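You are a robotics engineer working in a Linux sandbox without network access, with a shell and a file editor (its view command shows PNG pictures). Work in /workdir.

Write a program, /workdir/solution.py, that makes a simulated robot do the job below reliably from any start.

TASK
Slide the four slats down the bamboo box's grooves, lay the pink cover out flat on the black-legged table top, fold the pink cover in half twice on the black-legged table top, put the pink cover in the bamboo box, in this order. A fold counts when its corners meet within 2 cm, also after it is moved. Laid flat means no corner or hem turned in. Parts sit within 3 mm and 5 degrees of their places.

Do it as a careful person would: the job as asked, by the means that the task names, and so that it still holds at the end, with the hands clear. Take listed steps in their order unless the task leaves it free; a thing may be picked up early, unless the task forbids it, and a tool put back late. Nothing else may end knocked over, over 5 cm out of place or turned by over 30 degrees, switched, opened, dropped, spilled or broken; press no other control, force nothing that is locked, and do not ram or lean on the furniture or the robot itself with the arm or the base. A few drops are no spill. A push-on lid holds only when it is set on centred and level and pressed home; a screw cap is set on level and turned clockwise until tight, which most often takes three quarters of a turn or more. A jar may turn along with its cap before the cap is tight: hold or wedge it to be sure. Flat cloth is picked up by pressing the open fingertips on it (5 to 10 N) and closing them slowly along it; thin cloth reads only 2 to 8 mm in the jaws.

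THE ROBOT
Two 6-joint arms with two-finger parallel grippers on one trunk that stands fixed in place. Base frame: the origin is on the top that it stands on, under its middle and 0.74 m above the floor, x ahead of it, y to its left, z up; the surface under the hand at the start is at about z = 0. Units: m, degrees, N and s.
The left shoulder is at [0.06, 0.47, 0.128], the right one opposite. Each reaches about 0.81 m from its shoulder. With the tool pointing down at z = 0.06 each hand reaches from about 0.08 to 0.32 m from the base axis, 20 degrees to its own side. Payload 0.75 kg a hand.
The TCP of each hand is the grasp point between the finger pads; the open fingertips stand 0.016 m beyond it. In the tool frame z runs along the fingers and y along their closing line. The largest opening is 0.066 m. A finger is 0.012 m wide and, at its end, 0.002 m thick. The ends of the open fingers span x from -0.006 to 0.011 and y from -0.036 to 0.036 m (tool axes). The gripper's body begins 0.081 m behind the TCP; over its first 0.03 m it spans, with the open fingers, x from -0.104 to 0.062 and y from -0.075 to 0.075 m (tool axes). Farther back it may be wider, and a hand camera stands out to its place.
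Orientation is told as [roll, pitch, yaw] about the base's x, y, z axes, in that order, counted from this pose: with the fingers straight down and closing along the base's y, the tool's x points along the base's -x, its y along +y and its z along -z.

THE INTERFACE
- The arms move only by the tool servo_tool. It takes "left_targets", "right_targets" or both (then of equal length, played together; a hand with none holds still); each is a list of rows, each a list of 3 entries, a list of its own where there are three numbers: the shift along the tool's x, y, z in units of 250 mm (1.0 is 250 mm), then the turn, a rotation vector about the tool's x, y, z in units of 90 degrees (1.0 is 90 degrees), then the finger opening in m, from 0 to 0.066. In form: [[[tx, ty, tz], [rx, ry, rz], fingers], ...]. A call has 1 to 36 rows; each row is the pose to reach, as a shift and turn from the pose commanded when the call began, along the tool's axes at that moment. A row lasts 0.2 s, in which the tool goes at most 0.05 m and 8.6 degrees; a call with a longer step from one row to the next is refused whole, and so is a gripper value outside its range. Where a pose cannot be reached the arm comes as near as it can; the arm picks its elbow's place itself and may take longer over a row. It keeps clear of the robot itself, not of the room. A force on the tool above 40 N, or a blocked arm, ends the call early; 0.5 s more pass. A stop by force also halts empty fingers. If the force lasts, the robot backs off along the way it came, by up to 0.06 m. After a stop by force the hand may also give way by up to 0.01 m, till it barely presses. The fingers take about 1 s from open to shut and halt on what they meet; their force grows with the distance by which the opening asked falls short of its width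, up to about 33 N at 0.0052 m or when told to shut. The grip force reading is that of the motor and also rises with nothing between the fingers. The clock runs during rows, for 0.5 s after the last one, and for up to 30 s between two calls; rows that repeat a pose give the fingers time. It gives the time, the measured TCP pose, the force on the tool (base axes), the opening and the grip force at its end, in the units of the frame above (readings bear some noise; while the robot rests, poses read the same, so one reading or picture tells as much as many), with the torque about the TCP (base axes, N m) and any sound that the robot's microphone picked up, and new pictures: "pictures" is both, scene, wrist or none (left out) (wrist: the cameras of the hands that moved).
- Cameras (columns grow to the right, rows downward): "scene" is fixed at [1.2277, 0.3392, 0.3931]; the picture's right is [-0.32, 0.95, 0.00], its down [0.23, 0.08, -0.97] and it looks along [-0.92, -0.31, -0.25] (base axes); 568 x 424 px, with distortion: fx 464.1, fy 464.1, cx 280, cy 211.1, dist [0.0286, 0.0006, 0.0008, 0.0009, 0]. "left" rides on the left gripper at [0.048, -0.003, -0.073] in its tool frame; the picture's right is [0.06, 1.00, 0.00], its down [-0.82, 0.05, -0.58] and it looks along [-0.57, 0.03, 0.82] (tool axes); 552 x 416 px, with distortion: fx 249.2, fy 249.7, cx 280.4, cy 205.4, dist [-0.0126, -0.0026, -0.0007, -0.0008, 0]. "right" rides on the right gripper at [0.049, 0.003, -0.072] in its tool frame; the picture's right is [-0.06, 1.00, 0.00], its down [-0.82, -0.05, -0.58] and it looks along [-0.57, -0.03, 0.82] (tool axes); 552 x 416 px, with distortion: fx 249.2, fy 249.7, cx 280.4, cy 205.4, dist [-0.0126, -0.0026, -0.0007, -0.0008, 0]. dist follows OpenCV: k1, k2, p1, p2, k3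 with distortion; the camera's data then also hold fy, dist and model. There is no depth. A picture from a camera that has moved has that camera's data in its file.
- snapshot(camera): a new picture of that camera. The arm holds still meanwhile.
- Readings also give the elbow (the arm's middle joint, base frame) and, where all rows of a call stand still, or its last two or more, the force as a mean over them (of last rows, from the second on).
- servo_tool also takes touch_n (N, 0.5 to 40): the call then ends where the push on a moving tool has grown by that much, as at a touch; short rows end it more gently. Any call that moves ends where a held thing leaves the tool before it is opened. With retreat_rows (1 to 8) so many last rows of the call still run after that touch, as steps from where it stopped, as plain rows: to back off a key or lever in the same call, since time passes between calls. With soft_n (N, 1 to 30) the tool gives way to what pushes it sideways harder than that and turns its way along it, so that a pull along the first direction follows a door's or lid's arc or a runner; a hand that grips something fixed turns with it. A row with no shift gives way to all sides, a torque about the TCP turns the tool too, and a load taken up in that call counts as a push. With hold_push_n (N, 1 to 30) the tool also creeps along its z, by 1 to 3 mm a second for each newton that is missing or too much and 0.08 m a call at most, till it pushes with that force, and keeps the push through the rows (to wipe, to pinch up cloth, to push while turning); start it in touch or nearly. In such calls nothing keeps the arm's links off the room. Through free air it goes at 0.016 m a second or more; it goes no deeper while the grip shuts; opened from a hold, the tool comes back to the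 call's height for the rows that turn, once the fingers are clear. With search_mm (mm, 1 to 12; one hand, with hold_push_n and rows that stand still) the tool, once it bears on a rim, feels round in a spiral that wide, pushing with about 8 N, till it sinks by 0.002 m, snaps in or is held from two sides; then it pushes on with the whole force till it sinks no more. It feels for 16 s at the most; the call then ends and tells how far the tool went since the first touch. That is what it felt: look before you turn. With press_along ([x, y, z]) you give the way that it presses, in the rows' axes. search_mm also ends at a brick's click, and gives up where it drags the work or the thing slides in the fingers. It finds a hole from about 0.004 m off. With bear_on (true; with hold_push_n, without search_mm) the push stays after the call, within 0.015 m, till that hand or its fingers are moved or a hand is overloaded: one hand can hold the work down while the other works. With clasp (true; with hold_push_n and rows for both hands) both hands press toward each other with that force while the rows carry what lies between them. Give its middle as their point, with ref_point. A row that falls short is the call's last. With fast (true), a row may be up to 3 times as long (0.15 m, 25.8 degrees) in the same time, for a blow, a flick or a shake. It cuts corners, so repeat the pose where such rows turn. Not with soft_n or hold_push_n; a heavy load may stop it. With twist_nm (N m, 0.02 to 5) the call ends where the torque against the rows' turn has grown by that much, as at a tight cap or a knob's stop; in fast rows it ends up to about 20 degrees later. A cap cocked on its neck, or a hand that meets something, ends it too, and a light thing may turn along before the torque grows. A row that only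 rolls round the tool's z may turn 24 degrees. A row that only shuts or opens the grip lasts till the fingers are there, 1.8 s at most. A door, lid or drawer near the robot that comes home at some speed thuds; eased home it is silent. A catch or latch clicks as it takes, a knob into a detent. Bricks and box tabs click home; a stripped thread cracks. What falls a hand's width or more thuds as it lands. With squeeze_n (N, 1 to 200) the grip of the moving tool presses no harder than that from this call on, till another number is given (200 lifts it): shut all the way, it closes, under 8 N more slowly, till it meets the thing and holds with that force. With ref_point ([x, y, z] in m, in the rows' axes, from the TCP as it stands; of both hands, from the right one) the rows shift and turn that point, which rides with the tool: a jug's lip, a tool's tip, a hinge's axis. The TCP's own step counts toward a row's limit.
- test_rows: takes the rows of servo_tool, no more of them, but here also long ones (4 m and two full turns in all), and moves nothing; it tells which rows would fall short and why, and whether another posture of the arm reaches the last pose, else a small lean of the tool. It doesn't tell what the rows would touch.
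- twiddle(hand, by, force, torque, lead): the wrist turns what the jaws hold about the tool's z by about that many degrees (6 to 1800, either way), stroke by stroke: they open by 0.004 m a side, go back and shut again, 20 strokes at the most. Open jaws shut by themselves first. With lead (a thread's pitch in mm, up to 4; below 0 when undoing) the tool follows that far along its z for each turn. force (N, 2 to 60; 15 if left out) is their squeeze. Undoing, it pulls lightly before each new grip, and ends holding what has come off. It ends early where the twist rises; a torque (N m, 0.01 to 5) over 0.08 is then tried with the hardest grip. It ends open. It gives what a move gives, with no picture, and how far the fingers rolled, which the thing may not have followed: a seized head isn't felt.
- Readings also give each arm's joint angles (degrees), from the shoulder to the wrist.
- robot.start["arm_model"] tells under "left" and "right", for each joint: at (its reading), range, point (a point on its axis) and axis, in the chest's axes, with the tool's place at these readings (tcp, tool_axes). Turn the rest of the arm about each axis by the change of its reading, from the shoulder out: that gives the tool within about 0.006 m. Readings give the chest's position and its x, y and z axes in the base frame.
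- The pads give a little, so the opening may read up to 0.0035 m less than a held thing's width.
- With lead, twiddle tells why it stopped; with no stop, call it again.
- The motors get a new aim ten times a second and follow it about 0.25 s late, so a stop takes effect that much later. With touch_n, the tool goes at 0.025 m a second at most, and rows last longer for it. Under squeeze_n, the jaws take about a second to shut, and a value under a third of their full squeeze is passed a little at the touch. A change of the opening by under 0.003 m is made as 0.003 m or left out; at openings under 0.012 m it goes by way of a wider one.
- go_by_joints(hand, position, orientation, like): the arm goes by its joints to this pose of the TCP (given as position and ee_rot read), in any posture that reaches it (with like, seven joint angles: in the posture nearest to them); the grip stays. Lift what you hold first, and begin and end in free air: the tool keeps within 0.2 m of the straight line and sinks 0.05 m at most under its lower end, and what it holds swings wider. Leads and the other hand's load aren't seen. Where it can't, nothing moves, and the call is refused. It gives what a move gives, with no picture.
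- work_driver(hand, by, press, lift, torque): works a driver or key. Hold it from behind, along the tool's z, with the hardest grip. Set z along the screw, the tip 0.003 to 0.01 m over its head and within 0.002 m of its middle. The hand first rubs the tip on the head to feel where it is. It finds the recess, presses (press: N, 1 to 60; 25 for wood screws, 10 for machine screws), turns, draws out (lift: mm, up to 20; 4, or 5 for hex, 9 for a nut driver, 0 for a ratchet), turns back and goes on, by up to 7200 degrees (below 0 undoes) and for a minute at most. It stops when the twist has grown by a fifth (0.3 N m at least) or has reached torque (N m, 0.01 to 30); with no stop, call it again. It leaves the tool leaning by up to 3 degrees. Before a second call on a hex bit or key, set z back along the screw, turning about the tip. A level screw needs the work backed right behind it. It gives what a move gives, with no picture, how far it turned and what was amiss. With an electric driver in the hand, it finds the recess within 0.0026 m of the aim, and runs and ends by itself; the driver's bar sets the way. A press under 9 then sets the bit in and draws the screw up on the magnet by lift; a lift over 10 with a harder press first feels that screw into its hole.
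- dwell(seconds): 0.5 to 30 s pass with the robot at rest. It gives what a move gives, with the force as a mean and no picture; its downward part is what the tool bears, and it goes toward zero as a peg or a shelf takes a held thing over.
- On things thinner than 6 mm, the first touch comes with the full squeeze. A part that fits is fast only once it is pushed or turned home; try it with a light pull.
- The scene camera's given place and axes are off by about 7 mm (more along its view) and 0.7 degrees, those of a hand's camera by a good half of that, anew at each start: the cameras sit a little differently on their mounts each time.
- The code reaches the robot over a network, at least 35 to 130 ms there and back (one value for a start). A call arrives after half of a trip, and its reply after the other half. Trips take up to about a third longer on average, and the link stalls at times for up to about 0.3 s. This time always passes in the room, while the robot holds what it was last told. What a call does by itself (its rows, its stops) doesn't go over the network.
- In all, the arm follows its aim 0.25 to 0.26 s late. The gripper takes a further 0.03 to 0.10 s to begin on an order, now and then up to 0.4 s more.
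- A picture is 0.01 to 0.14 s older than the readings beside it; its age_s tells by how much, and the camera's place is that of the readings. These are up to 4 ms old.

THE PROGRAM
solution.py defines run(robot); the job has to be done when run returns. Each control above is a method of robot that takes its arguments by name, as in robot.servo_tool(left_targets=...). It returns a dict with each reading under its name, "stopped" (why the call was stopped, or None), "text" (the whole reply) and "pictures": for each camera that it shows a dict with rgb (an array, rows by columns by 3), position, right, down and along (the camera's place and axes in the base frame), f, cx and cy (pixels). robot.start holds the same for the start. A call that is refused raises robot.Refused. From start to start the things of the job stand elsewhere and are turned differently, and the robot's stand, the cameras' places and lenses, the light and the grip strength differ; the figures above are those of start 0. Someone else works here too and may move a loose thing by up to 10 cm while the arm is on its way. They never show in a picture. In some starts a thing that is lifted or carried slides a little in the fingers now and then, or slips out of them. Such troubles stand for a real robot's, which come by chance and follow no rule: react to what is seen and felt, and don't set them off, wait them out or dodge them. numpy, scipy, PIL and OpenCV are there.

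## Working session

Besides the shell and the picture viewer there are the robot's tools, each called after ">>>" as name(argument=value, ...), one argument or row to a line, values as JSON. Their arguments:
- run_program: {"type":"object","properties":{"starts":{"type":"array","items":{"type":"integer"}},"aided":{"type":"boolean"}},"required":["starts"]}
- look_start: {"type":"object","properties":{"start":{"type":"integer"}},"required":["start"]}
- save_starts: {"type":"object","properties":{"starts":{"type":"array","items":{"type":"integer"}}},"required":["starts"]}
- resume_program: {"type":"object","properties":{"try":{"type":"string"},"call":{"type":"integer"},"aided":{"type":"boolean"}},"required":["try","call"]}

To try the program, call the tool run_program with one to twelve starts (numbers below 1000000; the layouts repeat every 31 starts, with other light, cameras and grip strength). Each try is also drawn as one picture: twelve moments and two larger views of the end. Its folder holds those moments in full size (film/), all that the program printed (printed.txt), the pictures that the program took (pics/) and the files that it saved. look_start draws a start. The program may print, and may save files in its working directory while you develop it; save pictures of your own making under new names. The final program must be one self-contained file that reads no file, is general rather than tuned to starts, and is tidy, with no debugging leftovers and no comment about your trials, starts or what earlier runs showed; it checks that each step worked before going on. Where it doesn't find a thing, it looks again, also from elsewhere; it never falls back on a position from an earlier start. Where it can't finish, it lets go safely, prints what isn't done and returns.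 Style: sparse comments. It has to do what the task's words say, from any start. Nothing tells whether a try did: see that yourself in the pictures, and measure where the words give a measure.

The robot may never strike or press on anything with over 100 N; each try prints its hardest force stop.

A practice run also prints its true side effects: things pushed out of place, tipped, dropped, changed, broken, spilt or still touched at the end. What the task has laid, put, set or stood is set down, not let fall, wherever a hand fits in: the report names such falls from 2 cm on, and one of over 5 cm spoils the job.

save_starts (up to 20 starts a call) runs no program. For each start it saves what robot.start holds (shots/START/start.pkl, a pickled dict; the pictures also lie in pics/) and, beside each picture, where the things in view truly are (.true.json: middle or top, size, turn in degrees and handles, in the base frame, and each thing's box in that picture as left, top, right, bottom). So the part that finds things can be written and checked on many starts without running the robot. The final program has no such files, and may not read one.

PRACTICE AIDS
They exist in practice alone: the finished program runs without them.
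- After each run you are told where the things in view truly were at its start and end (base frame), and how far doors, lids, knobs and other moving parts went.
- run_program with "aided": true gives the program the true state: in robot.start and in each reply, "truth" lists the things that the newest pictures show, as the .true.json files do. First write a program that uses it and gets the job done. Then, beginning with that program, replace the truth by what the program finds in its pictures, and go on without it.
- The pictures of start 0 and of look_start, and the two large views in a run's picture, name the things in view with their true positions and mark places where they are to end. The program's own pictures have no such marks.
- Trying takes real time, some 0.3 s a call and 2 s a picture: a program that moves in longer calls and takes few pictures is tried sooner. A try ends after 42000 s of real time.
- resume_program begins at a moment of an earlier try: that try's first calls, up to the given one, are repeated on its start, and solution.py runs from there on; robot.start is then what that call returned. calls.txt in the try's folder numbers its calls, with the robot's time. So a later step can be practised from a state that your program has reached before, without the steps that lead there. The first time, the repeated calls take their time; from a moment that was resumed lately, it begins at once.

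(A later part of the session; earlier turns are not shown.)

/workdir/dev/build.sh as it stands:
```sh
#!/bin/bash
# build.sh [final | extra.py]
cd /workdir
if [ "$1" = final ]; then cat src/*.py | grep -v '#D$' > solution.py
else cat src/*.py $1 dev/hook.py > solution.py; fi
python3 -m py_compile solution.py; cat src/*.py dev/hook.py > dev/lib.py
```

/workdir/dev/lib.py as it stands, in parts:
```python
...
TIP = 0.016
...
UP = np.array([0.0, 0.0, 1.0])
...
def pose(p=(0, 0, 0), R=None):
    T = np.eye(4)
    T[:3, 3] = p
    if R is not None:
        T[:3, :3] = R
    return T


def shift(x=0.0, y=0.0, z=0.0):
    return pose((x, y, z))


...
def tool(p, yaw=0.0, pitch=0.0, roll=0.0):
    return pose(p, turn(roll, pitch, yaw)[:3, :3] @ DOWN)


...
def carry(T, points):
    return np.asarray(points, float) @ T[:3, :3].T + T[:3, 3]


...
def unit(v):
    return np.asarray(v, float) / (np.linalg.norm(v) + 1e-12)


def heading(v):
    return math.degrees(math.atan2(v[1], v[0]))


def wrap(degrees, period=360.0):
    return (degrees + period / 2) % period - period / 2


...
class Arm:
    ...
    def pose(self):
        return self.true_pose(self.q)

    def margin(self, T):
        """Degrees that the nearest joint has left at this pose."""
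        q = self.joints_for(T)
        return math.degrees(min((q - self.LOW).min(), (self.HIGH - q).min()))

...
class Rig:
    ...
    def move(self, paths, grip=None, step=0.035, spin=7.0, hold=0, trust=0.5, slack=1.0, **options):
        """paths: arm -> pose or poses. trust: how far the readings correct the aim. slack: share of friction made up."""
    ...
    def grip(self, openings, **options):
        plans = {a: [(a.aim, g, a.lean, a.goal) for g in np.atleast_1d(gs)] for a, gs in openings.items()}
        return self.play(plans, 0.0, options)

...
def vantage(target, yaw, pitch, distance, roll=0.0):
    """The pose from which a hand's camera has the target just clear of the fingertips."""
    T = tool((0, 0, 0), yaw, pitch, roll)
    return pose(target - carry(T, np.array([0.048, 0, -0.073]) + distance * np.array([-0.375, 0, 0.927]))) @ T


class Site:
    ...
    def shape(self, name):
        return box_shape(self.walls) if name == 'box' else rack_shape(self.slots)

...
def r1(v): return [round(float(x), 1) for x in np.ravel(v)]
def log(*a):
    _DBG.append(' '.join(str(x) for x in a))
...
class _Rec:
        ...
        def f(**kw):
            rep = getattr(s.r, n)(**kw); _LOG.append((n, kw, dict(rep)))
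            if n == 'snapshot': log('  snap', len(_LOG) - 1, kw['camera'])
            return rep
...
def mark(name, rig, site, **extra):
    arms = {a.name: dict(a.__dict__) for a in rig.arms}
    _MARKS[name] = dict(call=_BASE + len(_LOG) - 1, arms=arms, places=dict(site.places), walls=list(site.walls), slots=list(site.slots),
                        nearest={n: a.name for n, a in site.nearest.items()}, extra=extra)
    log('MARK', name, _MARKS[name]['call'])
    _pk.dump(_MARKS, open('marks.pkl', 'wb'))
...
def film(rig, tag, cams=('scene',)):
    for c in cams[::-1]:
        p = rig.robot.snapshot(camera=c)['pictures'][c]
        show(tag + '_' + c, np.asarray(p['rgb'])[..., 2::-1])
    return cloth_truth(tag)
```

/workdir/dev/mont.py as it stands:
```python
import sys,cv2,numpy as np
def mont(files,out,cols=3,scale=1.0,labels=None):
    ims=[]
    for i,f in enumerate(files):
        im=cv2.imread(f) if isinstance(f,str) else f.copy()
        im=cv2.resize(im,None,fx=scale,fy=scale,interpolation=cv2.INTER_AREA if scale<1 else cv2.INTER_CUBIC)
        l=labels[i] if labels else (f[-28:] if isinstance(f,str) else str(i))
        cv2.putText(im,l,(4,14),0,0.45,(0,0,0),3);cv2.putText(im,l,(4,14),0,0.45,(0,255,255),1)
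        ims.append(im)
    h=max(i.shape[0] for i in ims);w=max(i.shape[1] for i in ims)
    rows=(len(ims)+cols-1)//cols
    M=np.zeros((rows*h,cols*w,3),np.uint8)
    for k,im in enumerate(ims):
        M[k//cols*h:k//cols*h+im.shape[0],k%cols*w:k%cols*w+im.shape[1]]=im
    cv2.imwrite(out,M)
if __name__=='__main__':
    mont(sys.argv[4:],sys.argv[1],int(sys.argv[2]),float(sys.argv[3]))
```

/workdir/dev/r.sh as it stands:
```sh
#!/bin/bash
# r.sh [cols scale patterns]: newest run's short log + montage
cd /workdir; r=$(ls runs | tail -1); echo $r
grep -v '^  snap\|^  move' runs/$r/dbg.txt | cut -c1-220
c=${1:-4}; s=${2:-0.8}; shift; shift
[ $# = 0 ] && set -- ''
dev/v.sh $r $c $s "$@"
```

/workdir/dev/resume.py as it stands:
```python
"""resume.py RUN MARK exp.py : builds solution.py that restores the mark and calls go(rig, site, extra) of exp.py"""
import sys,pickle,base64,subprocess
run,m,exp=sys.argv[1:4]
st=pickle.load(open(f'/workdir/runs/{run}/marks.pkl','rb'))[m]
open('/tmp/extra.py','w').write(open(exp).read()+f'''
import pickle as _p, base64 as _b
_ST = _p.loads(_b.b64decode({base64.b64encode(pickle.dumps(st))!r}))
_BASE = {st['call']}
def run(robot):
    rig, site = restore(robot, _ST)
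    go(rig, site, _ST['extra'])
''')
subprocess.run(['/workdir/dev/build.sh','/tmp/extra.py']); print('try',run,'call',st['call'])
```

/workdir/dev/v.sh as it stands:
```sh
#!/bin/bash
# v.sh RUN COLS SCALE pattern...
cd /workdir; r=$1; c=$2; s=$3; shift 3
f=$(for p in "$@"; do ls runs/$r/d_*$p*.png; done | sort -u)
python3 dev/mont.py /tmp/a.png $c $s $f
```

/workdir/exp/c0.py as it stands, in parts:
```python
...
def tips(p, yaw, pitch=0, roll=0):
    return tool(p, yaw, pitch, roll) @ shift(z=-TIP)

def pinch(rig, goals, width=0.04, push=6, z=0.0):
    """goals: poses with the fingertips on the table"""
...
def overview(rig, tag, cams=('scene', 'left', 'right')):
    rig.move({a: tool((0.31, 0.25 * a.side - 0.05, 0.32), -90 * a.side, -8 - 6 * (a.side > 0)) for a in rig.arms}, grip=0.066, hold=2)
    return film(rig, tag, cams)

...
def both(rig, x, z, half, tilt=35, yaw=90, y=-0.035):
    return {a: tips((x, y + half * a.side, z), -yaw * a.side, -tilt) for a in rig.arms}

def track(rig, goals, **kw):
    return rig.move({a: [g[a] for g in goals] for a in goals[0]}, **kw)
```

View /tmp/a.png

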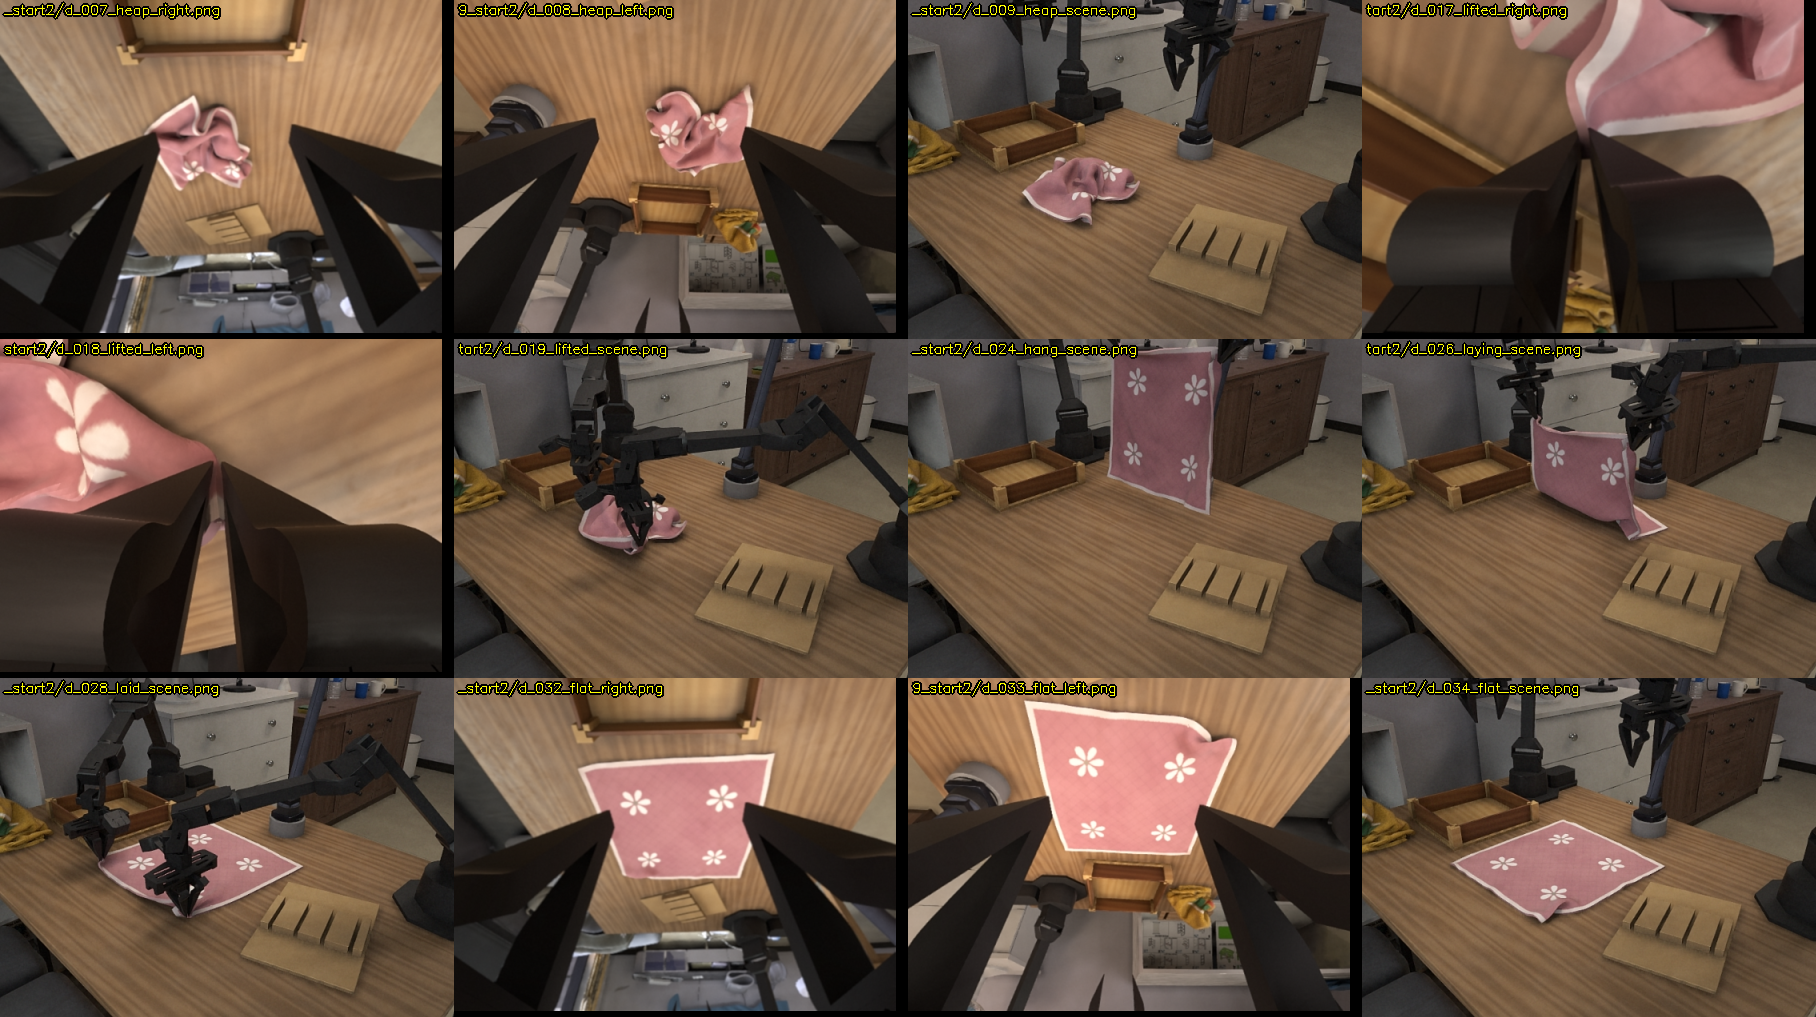

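```bash
cd /workdir && cat >> exp/c0.py <<'E'

def cpose(a, p, u, w, d):
    yaw = -90 * a.side + wrap(heading(u) + 90 + 90 * a.side, 180)
    return tips(np.r_[p[:2], 0] + (d - w / 2) * u, yaw)

def inward(c, k):
    return unit((unit(c[(k + 1) % 4] - c[k]) + unit(c[k - 1] - c[k])) * [1, 1, 0])

def order(c):
    """near-left, near-right, far-right, far-left"""
    m = c.mean(0)
    return c[np.argsort([(heading(p - m) - 90) % 360 for p in c])]

def fold1(rig, c, w=0.045, d=0.037, top=0.15, extra=(0.0, 0.0)):
    L, R = rig.left, rig.right
    g = {L: cpose(L, c[3], inward(c, 3), w, d), R: cpose(R, c[2], inward(c, 2), w, d)}
    pinch(rig, g, w)
    rig.move({a: shift(z=0.02) @ T for a, T in g.items()}, step=0.02, trust=0)
    n = film(rig, 'f1lifted', ('scene', 'left', 'right'))
    log('   shift', r1((order(n) - c)[:2, :2] * 1e3))
    c2 = order(n)
    paths = {}
    for a, k, j in ((L, 3, 0), (R, 2, 1)):
        u = inward(c, j)
        end = c2[j] * [1, 1, 0] + d * u
        start = carry(g[a], (0, 0, TIP))
        start[1] = (c[k] + d * inward(c, k))[1]
        paths[a] = []
        for s in np.linspace(0.12, 1, 12):
            t = math.pi * s
            p = start + (end - start) * (1 - math.cos(t)) / 2 + UP * (top * math.sin(t) + 0.012)
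            paths[a].append(tips(p, -a.side * (45 + 90 * s), -30 * math.sin(t)))
    rig.move({a: p[:6] for a, p in paths.items()}, step=0.025, trust=0)
    film(rig, 'f1mid')
    rig.move({a: p[6:] for a, p in paths.items()}, step=0.025, trust=0, hold=1)
    film(rig, 'f1down', ('scene', 'left', 'right'))
    log([r1(carry(a.pose, (0, 0, TIP)) * 1e3) for a in rig.arms])
    rig.grip({a: 0.045 for a in rig.arms})
    rig.move({a: shift(z=0.08) @ a.goal for a in rig.arms})
E
cat exp/c0.py > exp/c6.py; cat >> exp/c6.py <<'E'
def go(rig, site, extra):
    L, R = rig.left, rig.right
    c = order(film(rig, 'start'))
    w, d = 0.045, 0.037
    g = {L: cpose(L, c[0], unit([1, -1, 0]), w, d), R: cpose(R, c[1], unit([1, 1, 0]), w, d)}
    pinch(rig, g, w)
    rig.move({a: shift(z=0.06) @ T for a, T in g.items()}, step=0.02)
    half = 0.188 - d * 0.707 - 0.003
    track(rig, [both(rig, 0.22, 0.22, half, 25, 110), both(rig, 0.22, 0.385, half), both(rig, 0.12, 0.385, half)], hold=3, trust=0, step=0.03)
    film(rig, 'hang')
    log(L.force, R.force)
    path = [both(rig, x, z, half, t, yw) for x, z, t, yw in ((0.12, 0.36, 35, 90), (0.24, 0.22, 30, 85), (0.35, 0.11, 20, 70), (0.43, 0.04, 8, 55), (0.48, 0.008, 0, 45))]
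    track(rig, path, step=0.025, hold=1, trust=0)
    film(rig, 'laid')
    rig.grip({a: 0.045 for a in rig.arms})
    rig.move({a: shift(z=0.08) @ a.goal for a in rig.arms})
    c = order(overview(rig, 'flat'))
    mark('flat', rig, site)
    fold1(rig, c)
    overview(rig, 'fold1')
    mark('fold1', rig, site)
E
python3 dev/resume.py 019_start2 flat exp/c6.py
```

```text
try 019_start2 call 273
```

>>> resume_program(
  try="019_start2",
  call=273,
  aided=true,
)

```text
start 2: the program ran to its end; ended at 574 s after 39 calls; force stops 0; side effects: none; picture: runs/020_start2/film.png
truly, at the start (base frame, m): side slat middle [0.296, 0.347, 0.034], turned 19.0 degrees; side slat middle [0.313, 0.3, 0.034], turned 19.0 degrees; side slat middle [0.329, 0.252, 0.034], turned 19.0 degrees; side slat middle [0.345, 0.205, 0.034], turned 19.0 degrees; pink cover middle [0.355, -0.059, 0.021], its own corners [[0.281, 0.054, 0.04], [0.318, -0.106, 0.003], [0.369, -0.193, 0.003], [0.449, 0.079, 0.01]], 32% lying open; black-legged table top top [0.29, -0.05, 0.0], turned -90.0 degrees; bamboo box top [0.305, -0.4, 0.009], turned 0.0 degrees; slat insert middle [0.321, 0.276, 0.012], turned -71.0 degrees; bamboo box middle [0.305, -0.4, 0.031], turned -90.0 degrees; yellow t-shirt middle [0.594, -0.5, 0.035], its own corners (two of the hem, then the upper outer ends) [[0.513, -0.495, 0.002], [0.589, -0.477, 0.001], [0.61, -0.598, 0.001], [0.533, -0.427, 0.003]], the middle of its top edge [0.686, -0.552, 0.002], 17% lying open
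truly, at the end (base frame, m): side slat middle [0.321, -0.279, 0.035], turned 178.0 degrees; side slat middle [0.441, -0.41, 0.035], turned -92.0 degrees; side slat middle [0.191, -0.398, 0.035], turned -92.0 degrees; side slat middle [0.31, -0.529, 0.035], turned 178.0 degrees; pink cover middle [0.204, -0.038, 0.007], its own corners [[0.13, 0.14, 0.022], [0.109, -0.22, 0.003], [0.122, -0.22, 0.003], [0.133, 0.144, 0.003]], 48% lying open; black-legged table top top [0.29, -0.05, 0.0], turned -90.0 degrees; bamboo box top [0.316, -0.404, 0.009], turned -2.0 degrees; bamboo box middle [0.316, -0.404, 0.031], turned -92.0 degrees; slat insert middle [0.316, 0.317, 0.012], turned -71.0 degrees; yellow t-shirt middle [0.594, -0.5, 0.035], its own corners (two of the hem, then the upper outer ends) [[0.513, -0.495, 0.002], [0.589, -0.477, 0.001], [0.61, -0.598, 0.001], [0.533, -0.427, 0.003]], the middle of its top edge [0.686, -0.552, 0.002], 17% lying open
```

```bash
cd /workdir && dev/r.sh
```

```text
020_start2
TRUE start [[138, 159, 4], [129, -219, 3], [504, -212, 4], [482, 91, 3]] 0.97 0.023 {}
PINCH [('left', 0.0052, [150.0, 149.1, 19.2]), ('right', 0.003, [139.4, -205.8, 20.0])]
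TRUE hang [[116, 129, 383], [115, -195, 380], [170, -219, 26], [123, 138, 15]] 0.15 0.393 {}
[ 1.1 -3.4  3.4] [1.2 1.2 2.9]
TRUE laid [[472, 127, 13], [471, -200, 5], [113, -223, 4], [155, 143, 3]] 0.95 0.024 {}
TRUE flat [[490, 141, 5], [479, -213, 15], [113, -223, 4], [155, 143, 3]] 0.97 0.024 {}
MARK flat 291
PINCH [('left', 0.0056, [478.5, 128.2, 19.1]), ('right', 0.0063, [466.8, -201.5, 20.0])]
TRUE f1lifted [[470, 130, 8], [462, -203, 23], [120, -222, 4], [127, 151, 3]] 0.98 0.023 {}
   shift [-28.0, 8.0, 7.0, 1.0]
TRUE f1mid [[301, 123, 147], [293, -201, 166], [120, -222, 4], [127, 151, 3]] 0.55 0.174 {}
TRUE f1down [[150, 123, 7], [140, -199, 22], [120, -222, 4], [127, 150, 3]] 0.48 0.022 {}
[[154.2, 125.4, 6.3], [147.8, -201.6, 8.3]]
TRUE fold1 [[130, 140, 22], [109, -220, 3], [122, -220, 3], [133, 144, 3]] 0.48 0.022 {}
MARK fold1 312
real time 206 cpu 1
```

View /tmp/a.png

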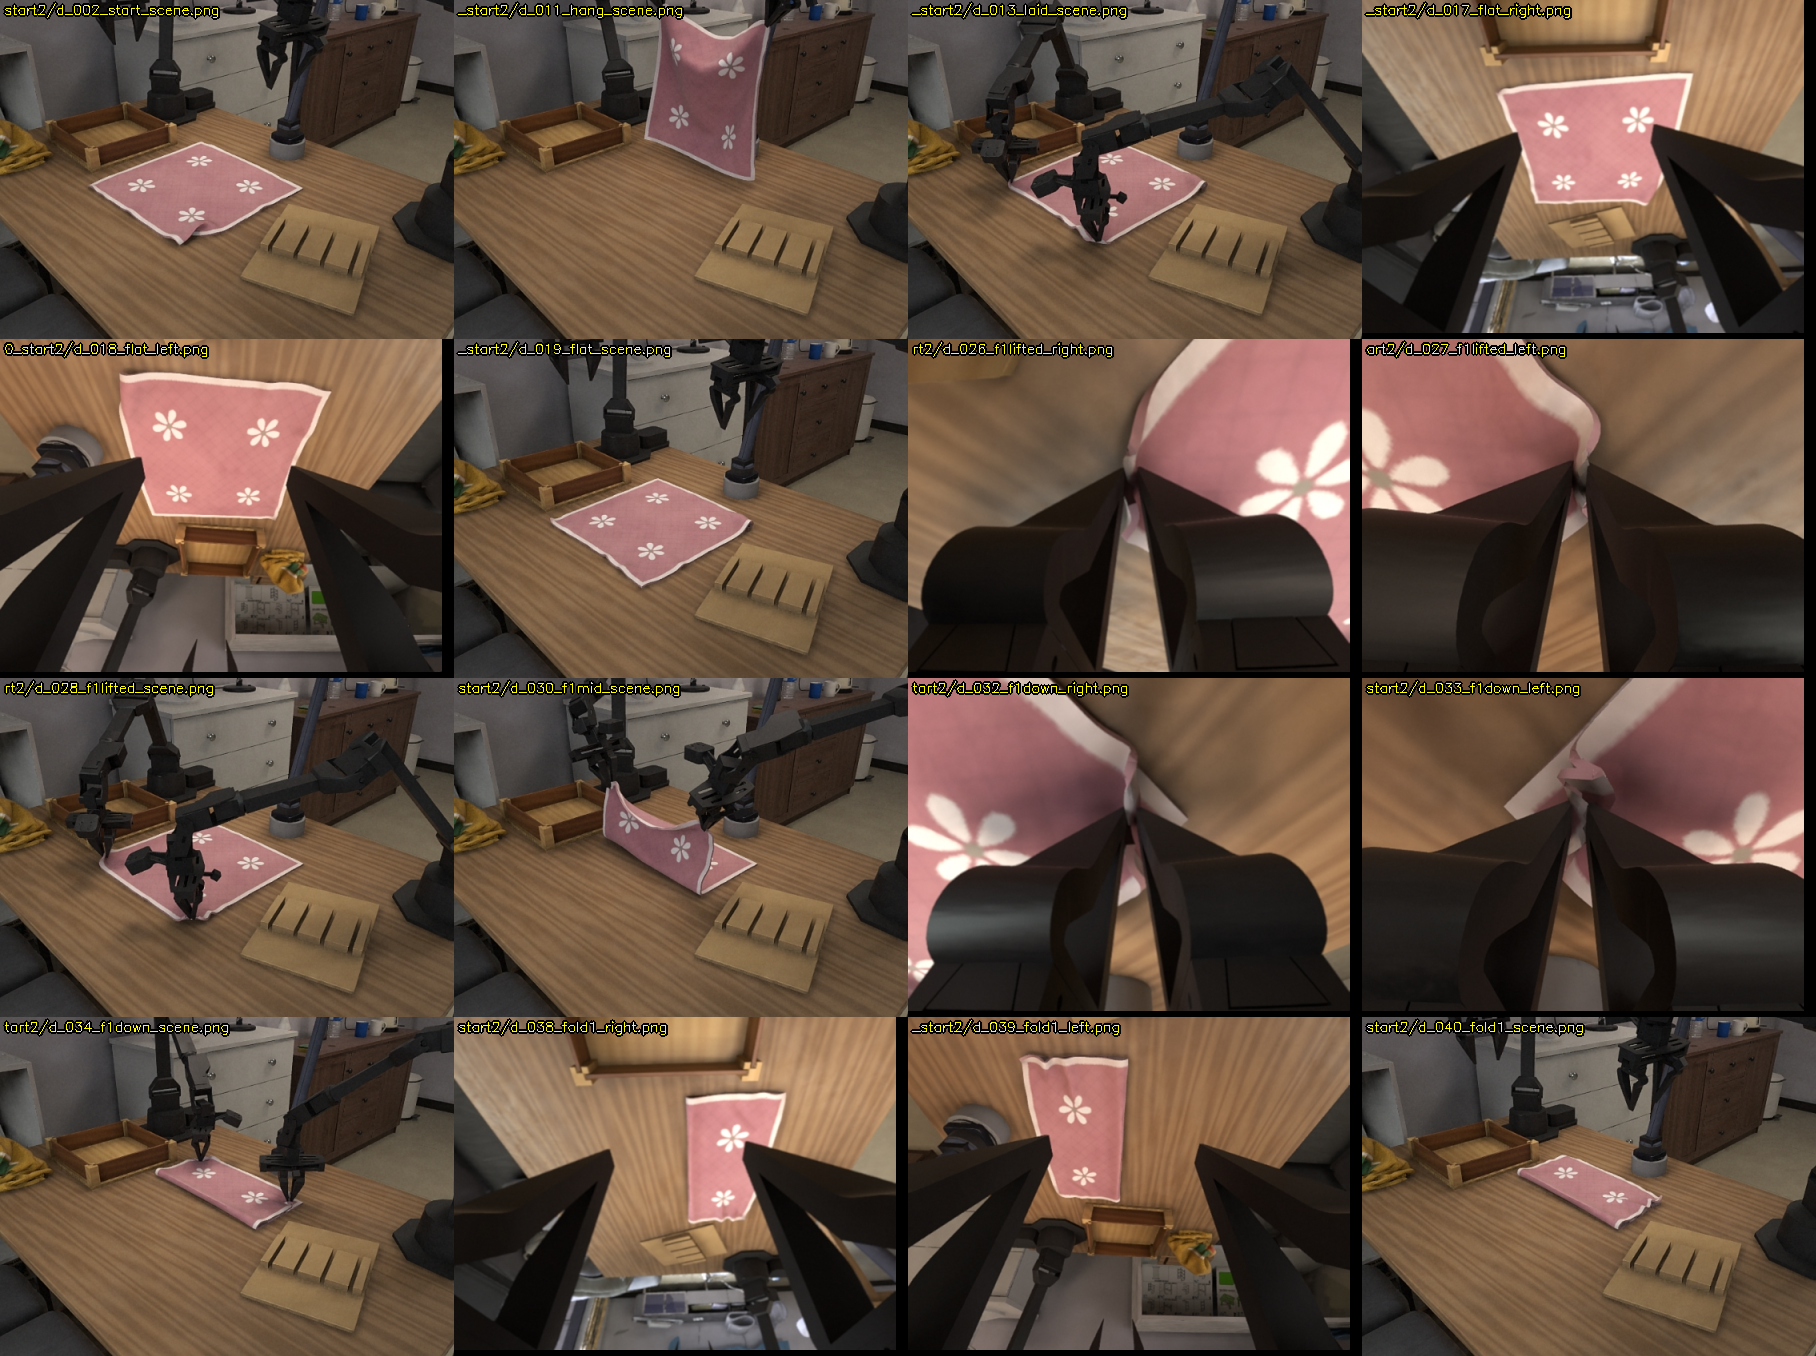

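```bash
cd /workdir && cat > dev/crop.py <<'E'
import sys,cv2,numpy as np
from mont import mont
def crop(f,pad=18):
    im=cv2.imread(f); b,g,r=[im[...,i].astype(int) for i in range(3)]
    m=((r-g>35)&(b-g>-12)).astype(np.uint8); m=cv2.morphologyEx(m,cv2.MORPH_OPEN,np.ones((3,3),np.uint8))
    n,l,s,_=cv2.connectedComponentsWithStats(cv2.dilate(m,np.ones((5,5),np.uint8))); k=1+s[1:,4].argmax(); x,y,w,h=s[k,:4]
    c=im[max(0,y-pad):y+h+pad,max(0,x-pad):x+w+pad]; z=min(600/c.shape[1],480/c.shape[0])
    return cv2.resize(c,None,fx=z,fy=z,interpolation=cv2.INTER_CUBIC)
if __name__=='__main__':
    fs=sys.argv[2:]; mont([crop(f) for f in fs],'/tmp/a.png',int(sys.argv[1]),1,[f.split('/d_')[-1] for f in fs])
E
R=runs/020_start2; python3 dev/crop.py 3 $R/d_011* $R/d_018* $R/d_019* $R/d_038* $R/d_039* $R/d_040*
```

```text
(no output)
```

View /tmp/a.png

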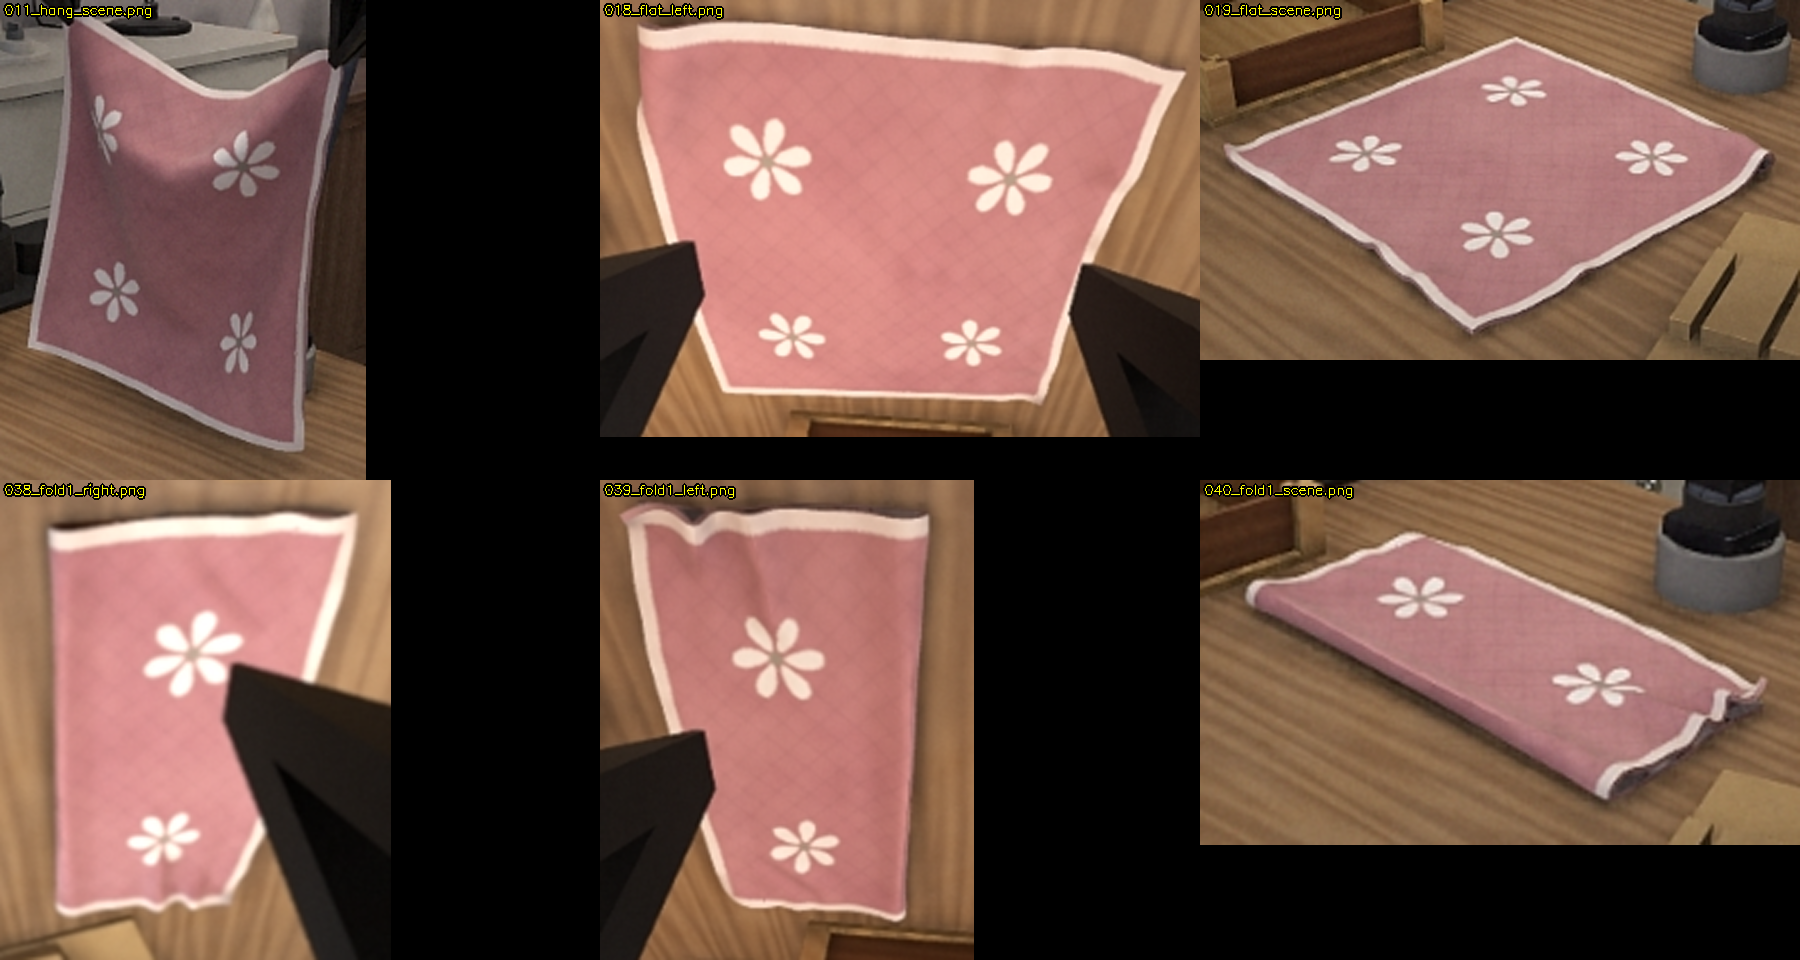

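```bash
cd /workdir && cat >> exp/c0.py <<'E'

def fold2(rig, start, end, w=0.05, d=0.04):
    """left hand, left edge middle (start) over to the right edge middle (end)"""
    a = rig.left
    u = unit((end - start) * [1, 1, 0]); yaw = heading(u) + 90
    g = shift(*(start * [1, 1, 0] + (d - w / 2) * u)) @ tips((0, 0, 0.004), yaw, 0, -10)
    rig.move({rig.right: tool((0.36, -0.36, 0.2), 125, -30)}, grip=0.066)
    pinch(rig, {a: g}, w)
    rig.move({a: shift(z=0.02) @ g}, step=0.02, trust=0)
    film(rig, 'f2lifted', ('scene', 'left', 'right'))
    p0, p1 = start * [1, 1, 0] + d * u, end * [1, 1, 0] - (d - 0.008) * u
    path = [tips(p0 + s * (p1 - p0) + UP * z, yaw, 0, r) for s, z, r in ((0.08, 0.07, -5), (0.25, 0.125, 0), (0.5, 0.15, -10), (0.7, 0.11, -25), (0.85, 0.06, -32), (1, 0.022, -35))]
    log([round(a.margin(T)) for T in path])
    rig.move({a: path[:3]}, step=0.025)
    film(rig, 'f2mid', ('scene', 'right'))
    rig.move({a: path[3:]}, step=0.015, hold=1)
    film(rig, 'f2down', ('scene', 'right'))
    log(r1(carry(a.pose, (0, 0, TIP)) * 1e3))
    rig.grip({a: 0.03})
    film(rig, 'f2open', ('scene', 'right'))
    rig.move({a: [pose(0.02 * u + 0.02 * UP) @ a.goal, shift(z=0.09) @ a.goal]}, step=0.015)
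E
cat exp/c0.py > exp/c7.py; cat >> exp/c7.py <<'E'
def go(rig, site, extra):
    L, R = rig.left, rig.right
    log(tips((0,0,0),0,0,-10)[:3,2])
    fold2(rig, np.array([0.215, 0.152, 0]), np.array([0.21, -0.219, 0]))
    overview(rig, 'fold2')
    mark('fold2', rig, site)
E
python3 dev/resume.py 020_start2 fold1 exp/c7.py
```

```text
try 020_start2 call 312
```

>>> resume_program(
  try="020_start2",
  call=312,
  aided=true,
)

```text
start 2: the program ran to its end; ended at 599 s after 22 calls; force stops 0; side effects: none; picture: runs/021_start2/film.png
truly, at the start (base frame, m): side slat middle [0.296, 0.347, 0.034], turned 19.0 degrees; side slat middle [0.313, 0.3, 0.034], turned 19.0 degrees; side slat middle [0.329, 0.252, 0.034], turned 19.0 degrees; side slat middle [0.345, 0.205, 0.034], turned 19.0 degrees; pink cover middle [0.355, -0.059, 0.021], its own corners [[0.281, 0.054, 0.04], [0.318, -0.106, 0.003], [0.369, -0.193, 0.003], [0.449, 0.079, 0.01]], 32% lying open; black-legged table top top [0.29, -0.05, 0.0], turned -90.0 degrees; bamboo box top [0.305, -0.4, 0.009], turned 0.0 degrees; slat insert middle [0.321, 0.276, 0.012], turned -71.0 degrees; bamboo box middle [0.305, -0.4, 0.031], turned -90.0 degrees; yellow t-shirt middle [0.594, -0.5, 0.035], its own corners (two of the hem, then the upper outer ends) [[0.513, -0.495, 0.002], [0.589, -0.477, 0.001], [0.61, -0.598, 0.001], [0.533, -0.427, 0.003]], the middle of its top edge [0.686, -0.552, 0.002], 17% lying open
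truly, at the end (base frame, m): side slat middle [0.321, -0.279, 0.035], turned 178.0 degrees; side slat middle [0.441, -0.41, 0.035], turned -92.0 degrees; side slat middle [0.191, -0.398, 0.035], turned -92.0 degrees; side slat middle [0.31, -0.529, 0.035], turned 178.0 degrees; pink cover middle [0.201, -0.136, 0.013], its own corners [[0.103, -0.221, 0.006], [0.108, -0.218, 0.003], [0.122, -0.218, 0.003], [0.12, -0.219, 0.026]], 27% lying open; black-legged table top top [0.29, -0.05, 0.0], turned -90.0 degrees; bamboo box top [0.316, -0.404, 0.009], turned -2.0 degrees; bamboo box middle [0.316, -0.404, 0.031], turned -92.0 degrees; slat insert middle [0.316, 0.317, 0.012], turned -71.0 degrees
```

```bash
cd /workdir && dev/r.sh; python3 dev/crop.py 4 runs/021_start2/d_*.png
```

```text
021_start2
[ 0.         -0.17364818 -0.98480775]
PINCH [('left', 0.0085, [214.8, 135.4, 20.1])]
TRUE f2lifted [[120, 163, 26], [111, -202, 3], [123, -202, 3], [138, 170, 3]] 0.49 0.045 {}
[54, 40, 39, 37, 29, 18]
TRUE f2mid [[139, 18, 136], [111, -202, 3], [123, -202, 3], [184, 13, 113]] 0.29 0.165 {}
TRUE f2down [[115, -194, 58], [109, -218, 3], [122, -217, 3], [148, -140, 33]] 0.25 0.06 {}
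[208.5, -186.2, 20.7]
TRUE f2open [[109, -220, 25], [111, -217, 3], [124, -217, 3], [128, -204, 51]] 0.25 0.063 {}
TRUE fold2 [[103, -221, 6], [108, -218, 3], [122, -218, 3], [120, -219, 26]] 0.27 0.044 {}
MARK fold2 334
real time 74 cpu 1
```

View /tmp/a.png

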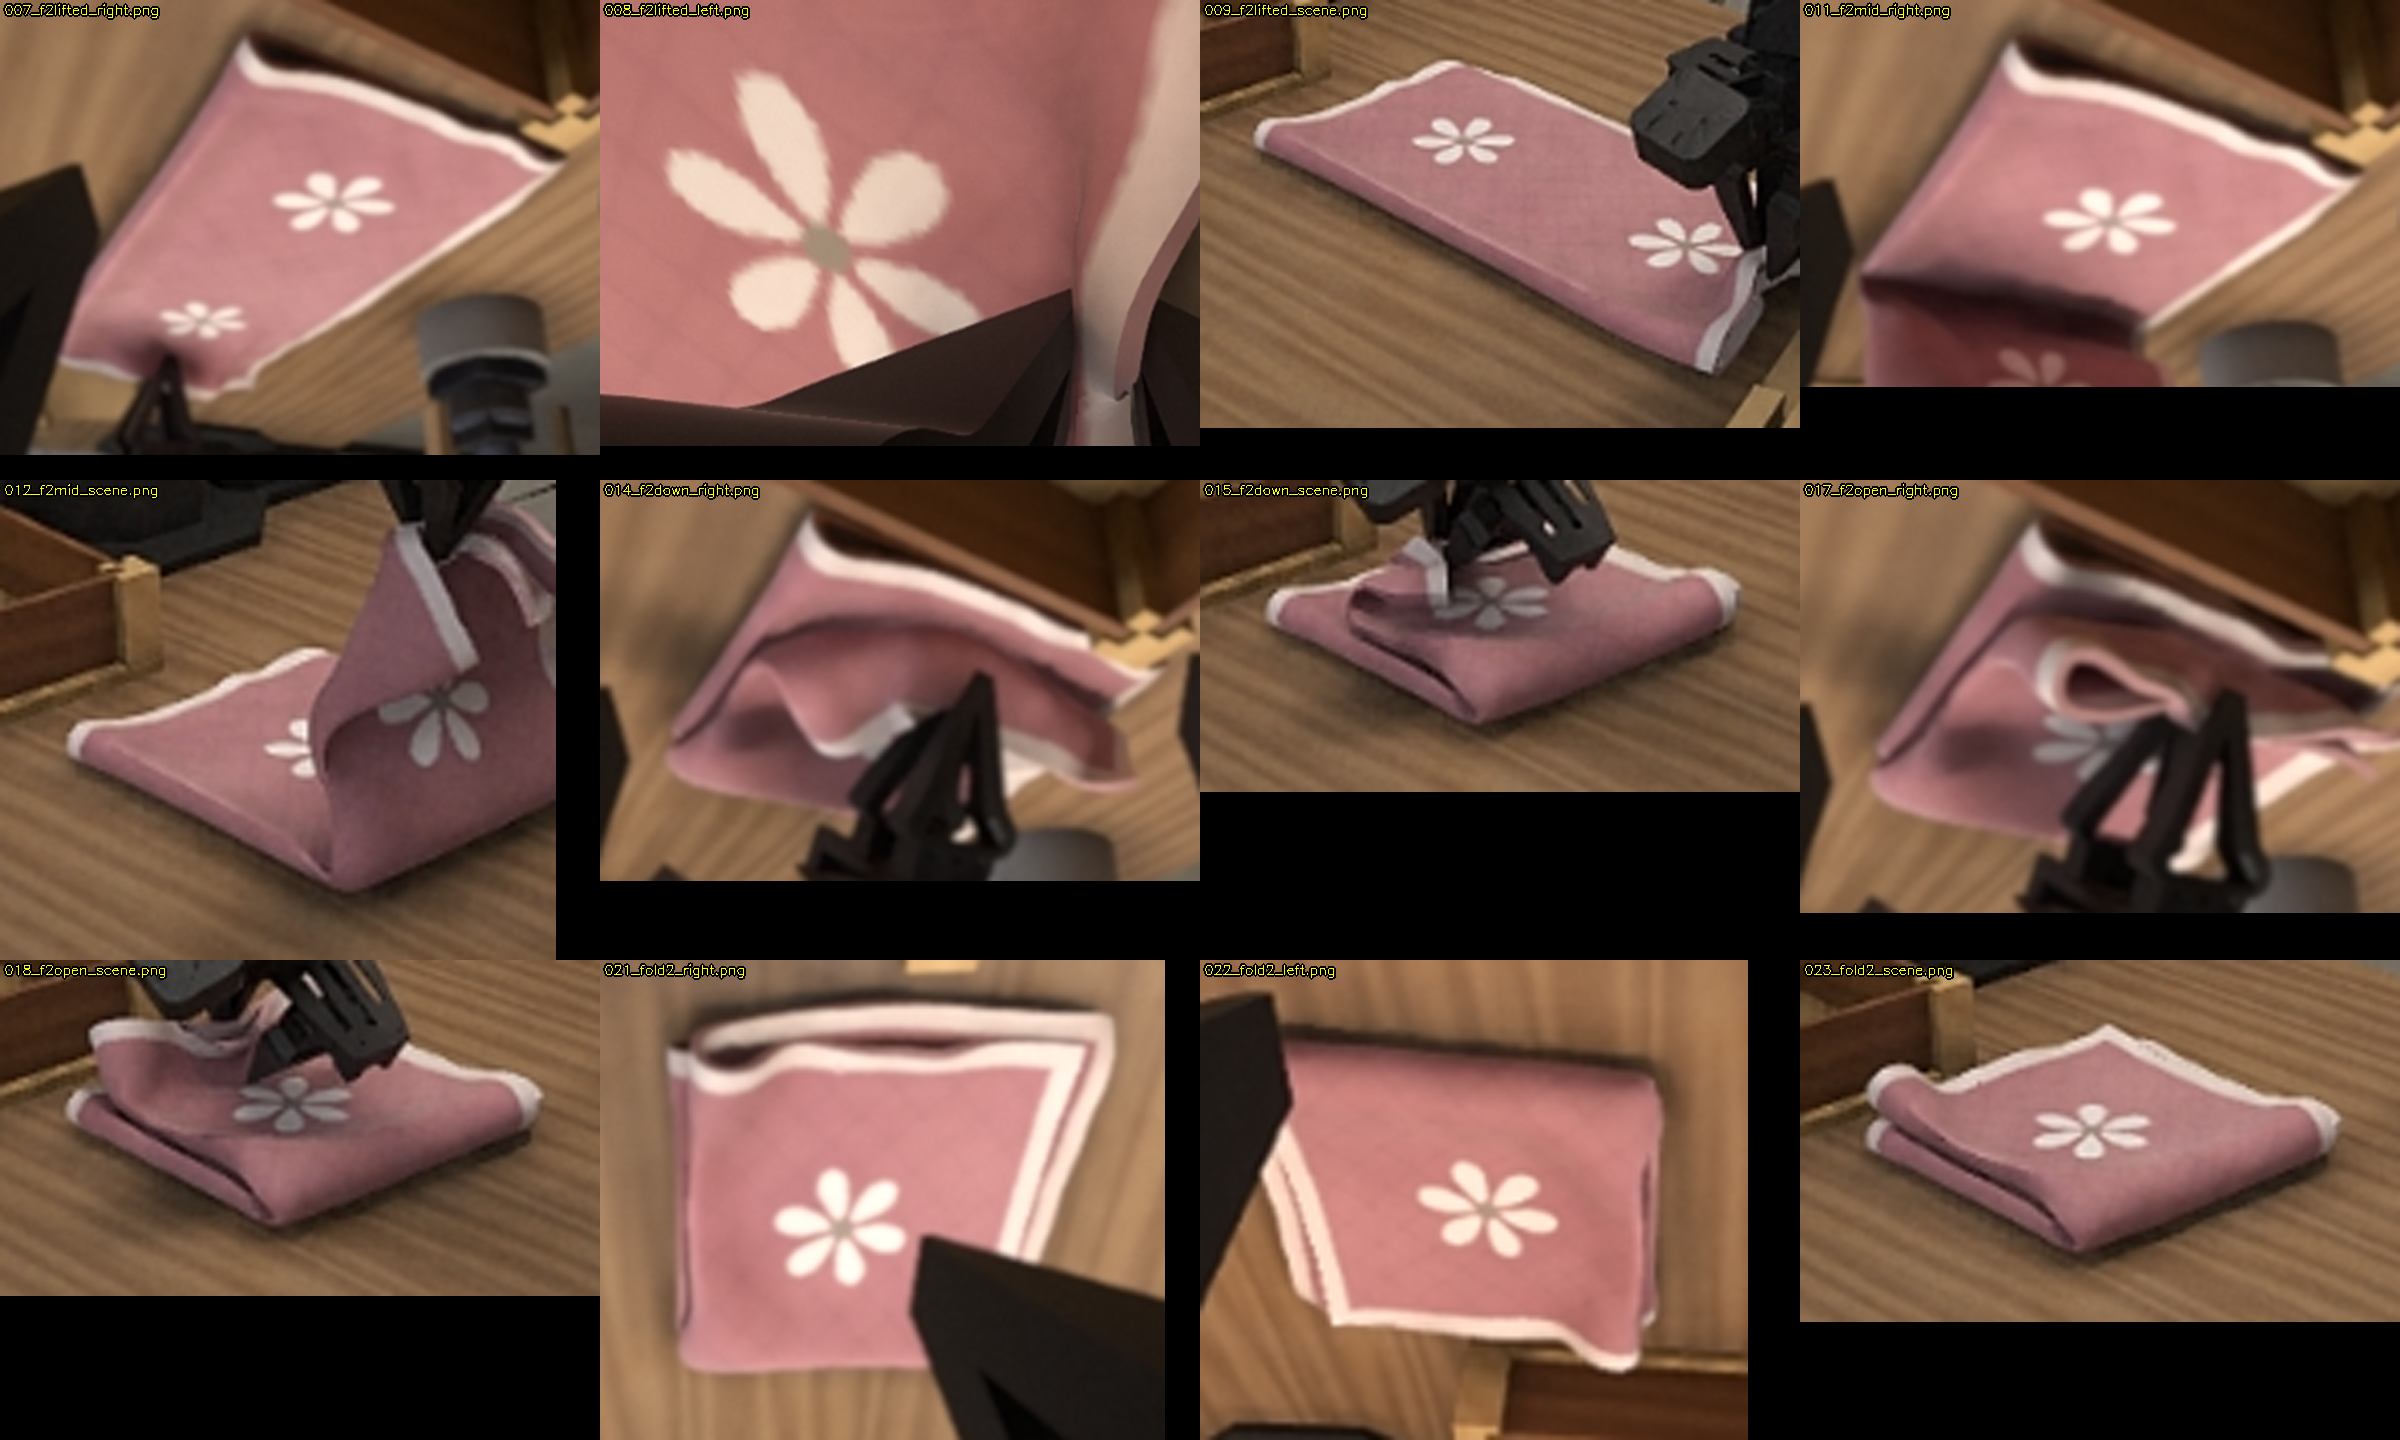

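```bash
cd /workdir && sed -i 's/z=min(600\/c.shape\[1\],480\/c.shape\[0\])/z=min(420\/c.shape[1],330\/c.shape[0])/' dev/crop.py && cat >> exp/c0.py <<'E'

def stow(rig, site, edge, u, w=0.058, d=0.046, roll=14):
    a = rig.right
    yaw = heading(u) - 90
    g = shift(*(edge * [1, 1, 0] + (d - w / 2) * u)) @ tips((0, 0, 0.007), yaw, 0, roll)
    rig.move({rig.left: tool((0.36, 0.05, 0.22), -110, -35)}, grip=0.066)
    pinch(rig, {a: g}, w)
    rig.move({a: shift(z=0.02) @ g}, step=0.02, trust=0)
    film(rig, 'slifted', ('scene', 'left', 'right'))
    p0 = edge * [1, 1, 0] + d * u
    rig.move({a: [tips(p0 + s * u + UP * z, yaw, 0, r) for s, z, r in ((0.02, 0.07, roll), (0.09, 0.15, 8), (0.1, 0.24, 0))]}, step=0.02)
    film(rig, 'shang', ('scene', 'left'))
    box = site.places['box']
    at = lambda y, z, r=0: box @ tips((0, y, z), 0, 0, r)
    rig.move({a: at(0.06, 0.24)}, step=0.025, hold=3)
    rig.move({a: at(0.075, 0.175)}, step=0.02, hold=3)
    film(rig, 'sin', ('scene', 'left'))
    rig.move({a: [at(0.04, 0.13, 5), at(-0.01, 0.075, 10), at(-0.05, 0.032, 10)]}, step=0.012, hold=1)
    film(rig, 'sdown', ('scene', 'left'))
    rig.grip({a: 0.035})
    rig.move({a: shift(z=0.09) @ a.goal}, step=0.02)
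    rig.move({a: vantage(box[:3, 3], 0, 5, 0.3)}, grip=0.066, hold=2)
    film(rig, 'end', ('scene', 'right'))
E
cat exp/c0.py > exp/c8.py; cat >> exp/c8.py <<'E'
def go(rig, site, extra):
    log(site.places['box'])
    stow(rig, site, np.array([0.218, -0.222, 0]), np.array([0, 1.0, 0]))
E
python3 dev/resume.py 021_start2 fold2 exp/c8.py
```

```text
try 021_start2 call 334
```

>>> resume_program(
  try="021_start2",
  call=334,
  aided=true,
)

```text
start 2: the program ran to its end; ended at 633 s after 27 calls; force stops 0; side effects: none; picture: runs/022_start2/film.png
truly, at the start (base frame, m): side slat middle [0.296, 0.347, 0.034], turned 19.0 degrees; side slat middle [0.313, 0.3, 0.034], turned 19.0 degrees; side slat middle [0.329, 0.252, 0.034], turned 19.0 degrees; side slat middle [0.345, 0.205, 0.034], turned 19.0 degrees; pink cover middle [0.355, -0.059, 0.021], its own corners [[0.281, 0.054, 0.04], [0.318, -0.106, 0.003], [0.369, -0.193, 0.003], [0.449, 0.079, 0.01]], 32% lying open; black-legged table top top [0.29, -0.05, 0.0], turned -90.0 degrees; bamboo box top [0.305, -0.4, 0.009], turned 0.0 degrees; slat insert middle [0.321, 0.276, 0.012], turned -71.0 degrees; bamboo box middle [0.305, -0.4, 0.031], turned -90.0 degrees; yellow t-shirt middle [0.594, -0.5, 0.035], its own corners (two of the hem, then the upper outer ends) [[0.513, -0.495, 0.002], [0.589, -0.477, 0.001], [0.61, -0.598, 0.001], [0.533, -0.427, 0.003]], the middle of its top edge [0.686, -0.552, 0.002], 17% lying open
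truly, at the end (base frame, m): side slat middle [0.319, -0.292, 0.035], turned -180.0 degrees; side slat middle [0.445, -0.417, 0.035], turned -90.0 degrees; side slat middle [0.195, -0.418, 0.035], turned -90.0 degrees; side slat middle [0.32, -0.542, 0.035], turned -180.0 degrees; pink cover middle [0.305, -0.405, 0.022], its own corners [[0.212, -0.493, 0.013], [0.219, -0.497, 0.012], [0.242, -0.494, 0.012], [0.223, -0.486, 0.034]], 26% lying open; black-legged table top top [0.29, -0.05, 0.0], turned -90.0 degrees; bamboo box top [0.32, -0.417, 0.009], turned 0.0 degrees; bamboo box middle [0.32, -0.417, 0.031], turned -90.0 degrees; slat insert middle [0.316, 0.317, 0.012], turned -71.0 degrees; yellow t-shirt middle [0.594, -0.5, 0.035], its own corners (two of the hem, then the upper outer ends) [[0.513, -0.495, 0.002], [0.589, -0.477, 0.001], [0.61, -0.598, 0.001], [0.533, -0.427, 0.003]], the middle of its top edge [0.686, -0.552, 0.002], 17% lying open
```

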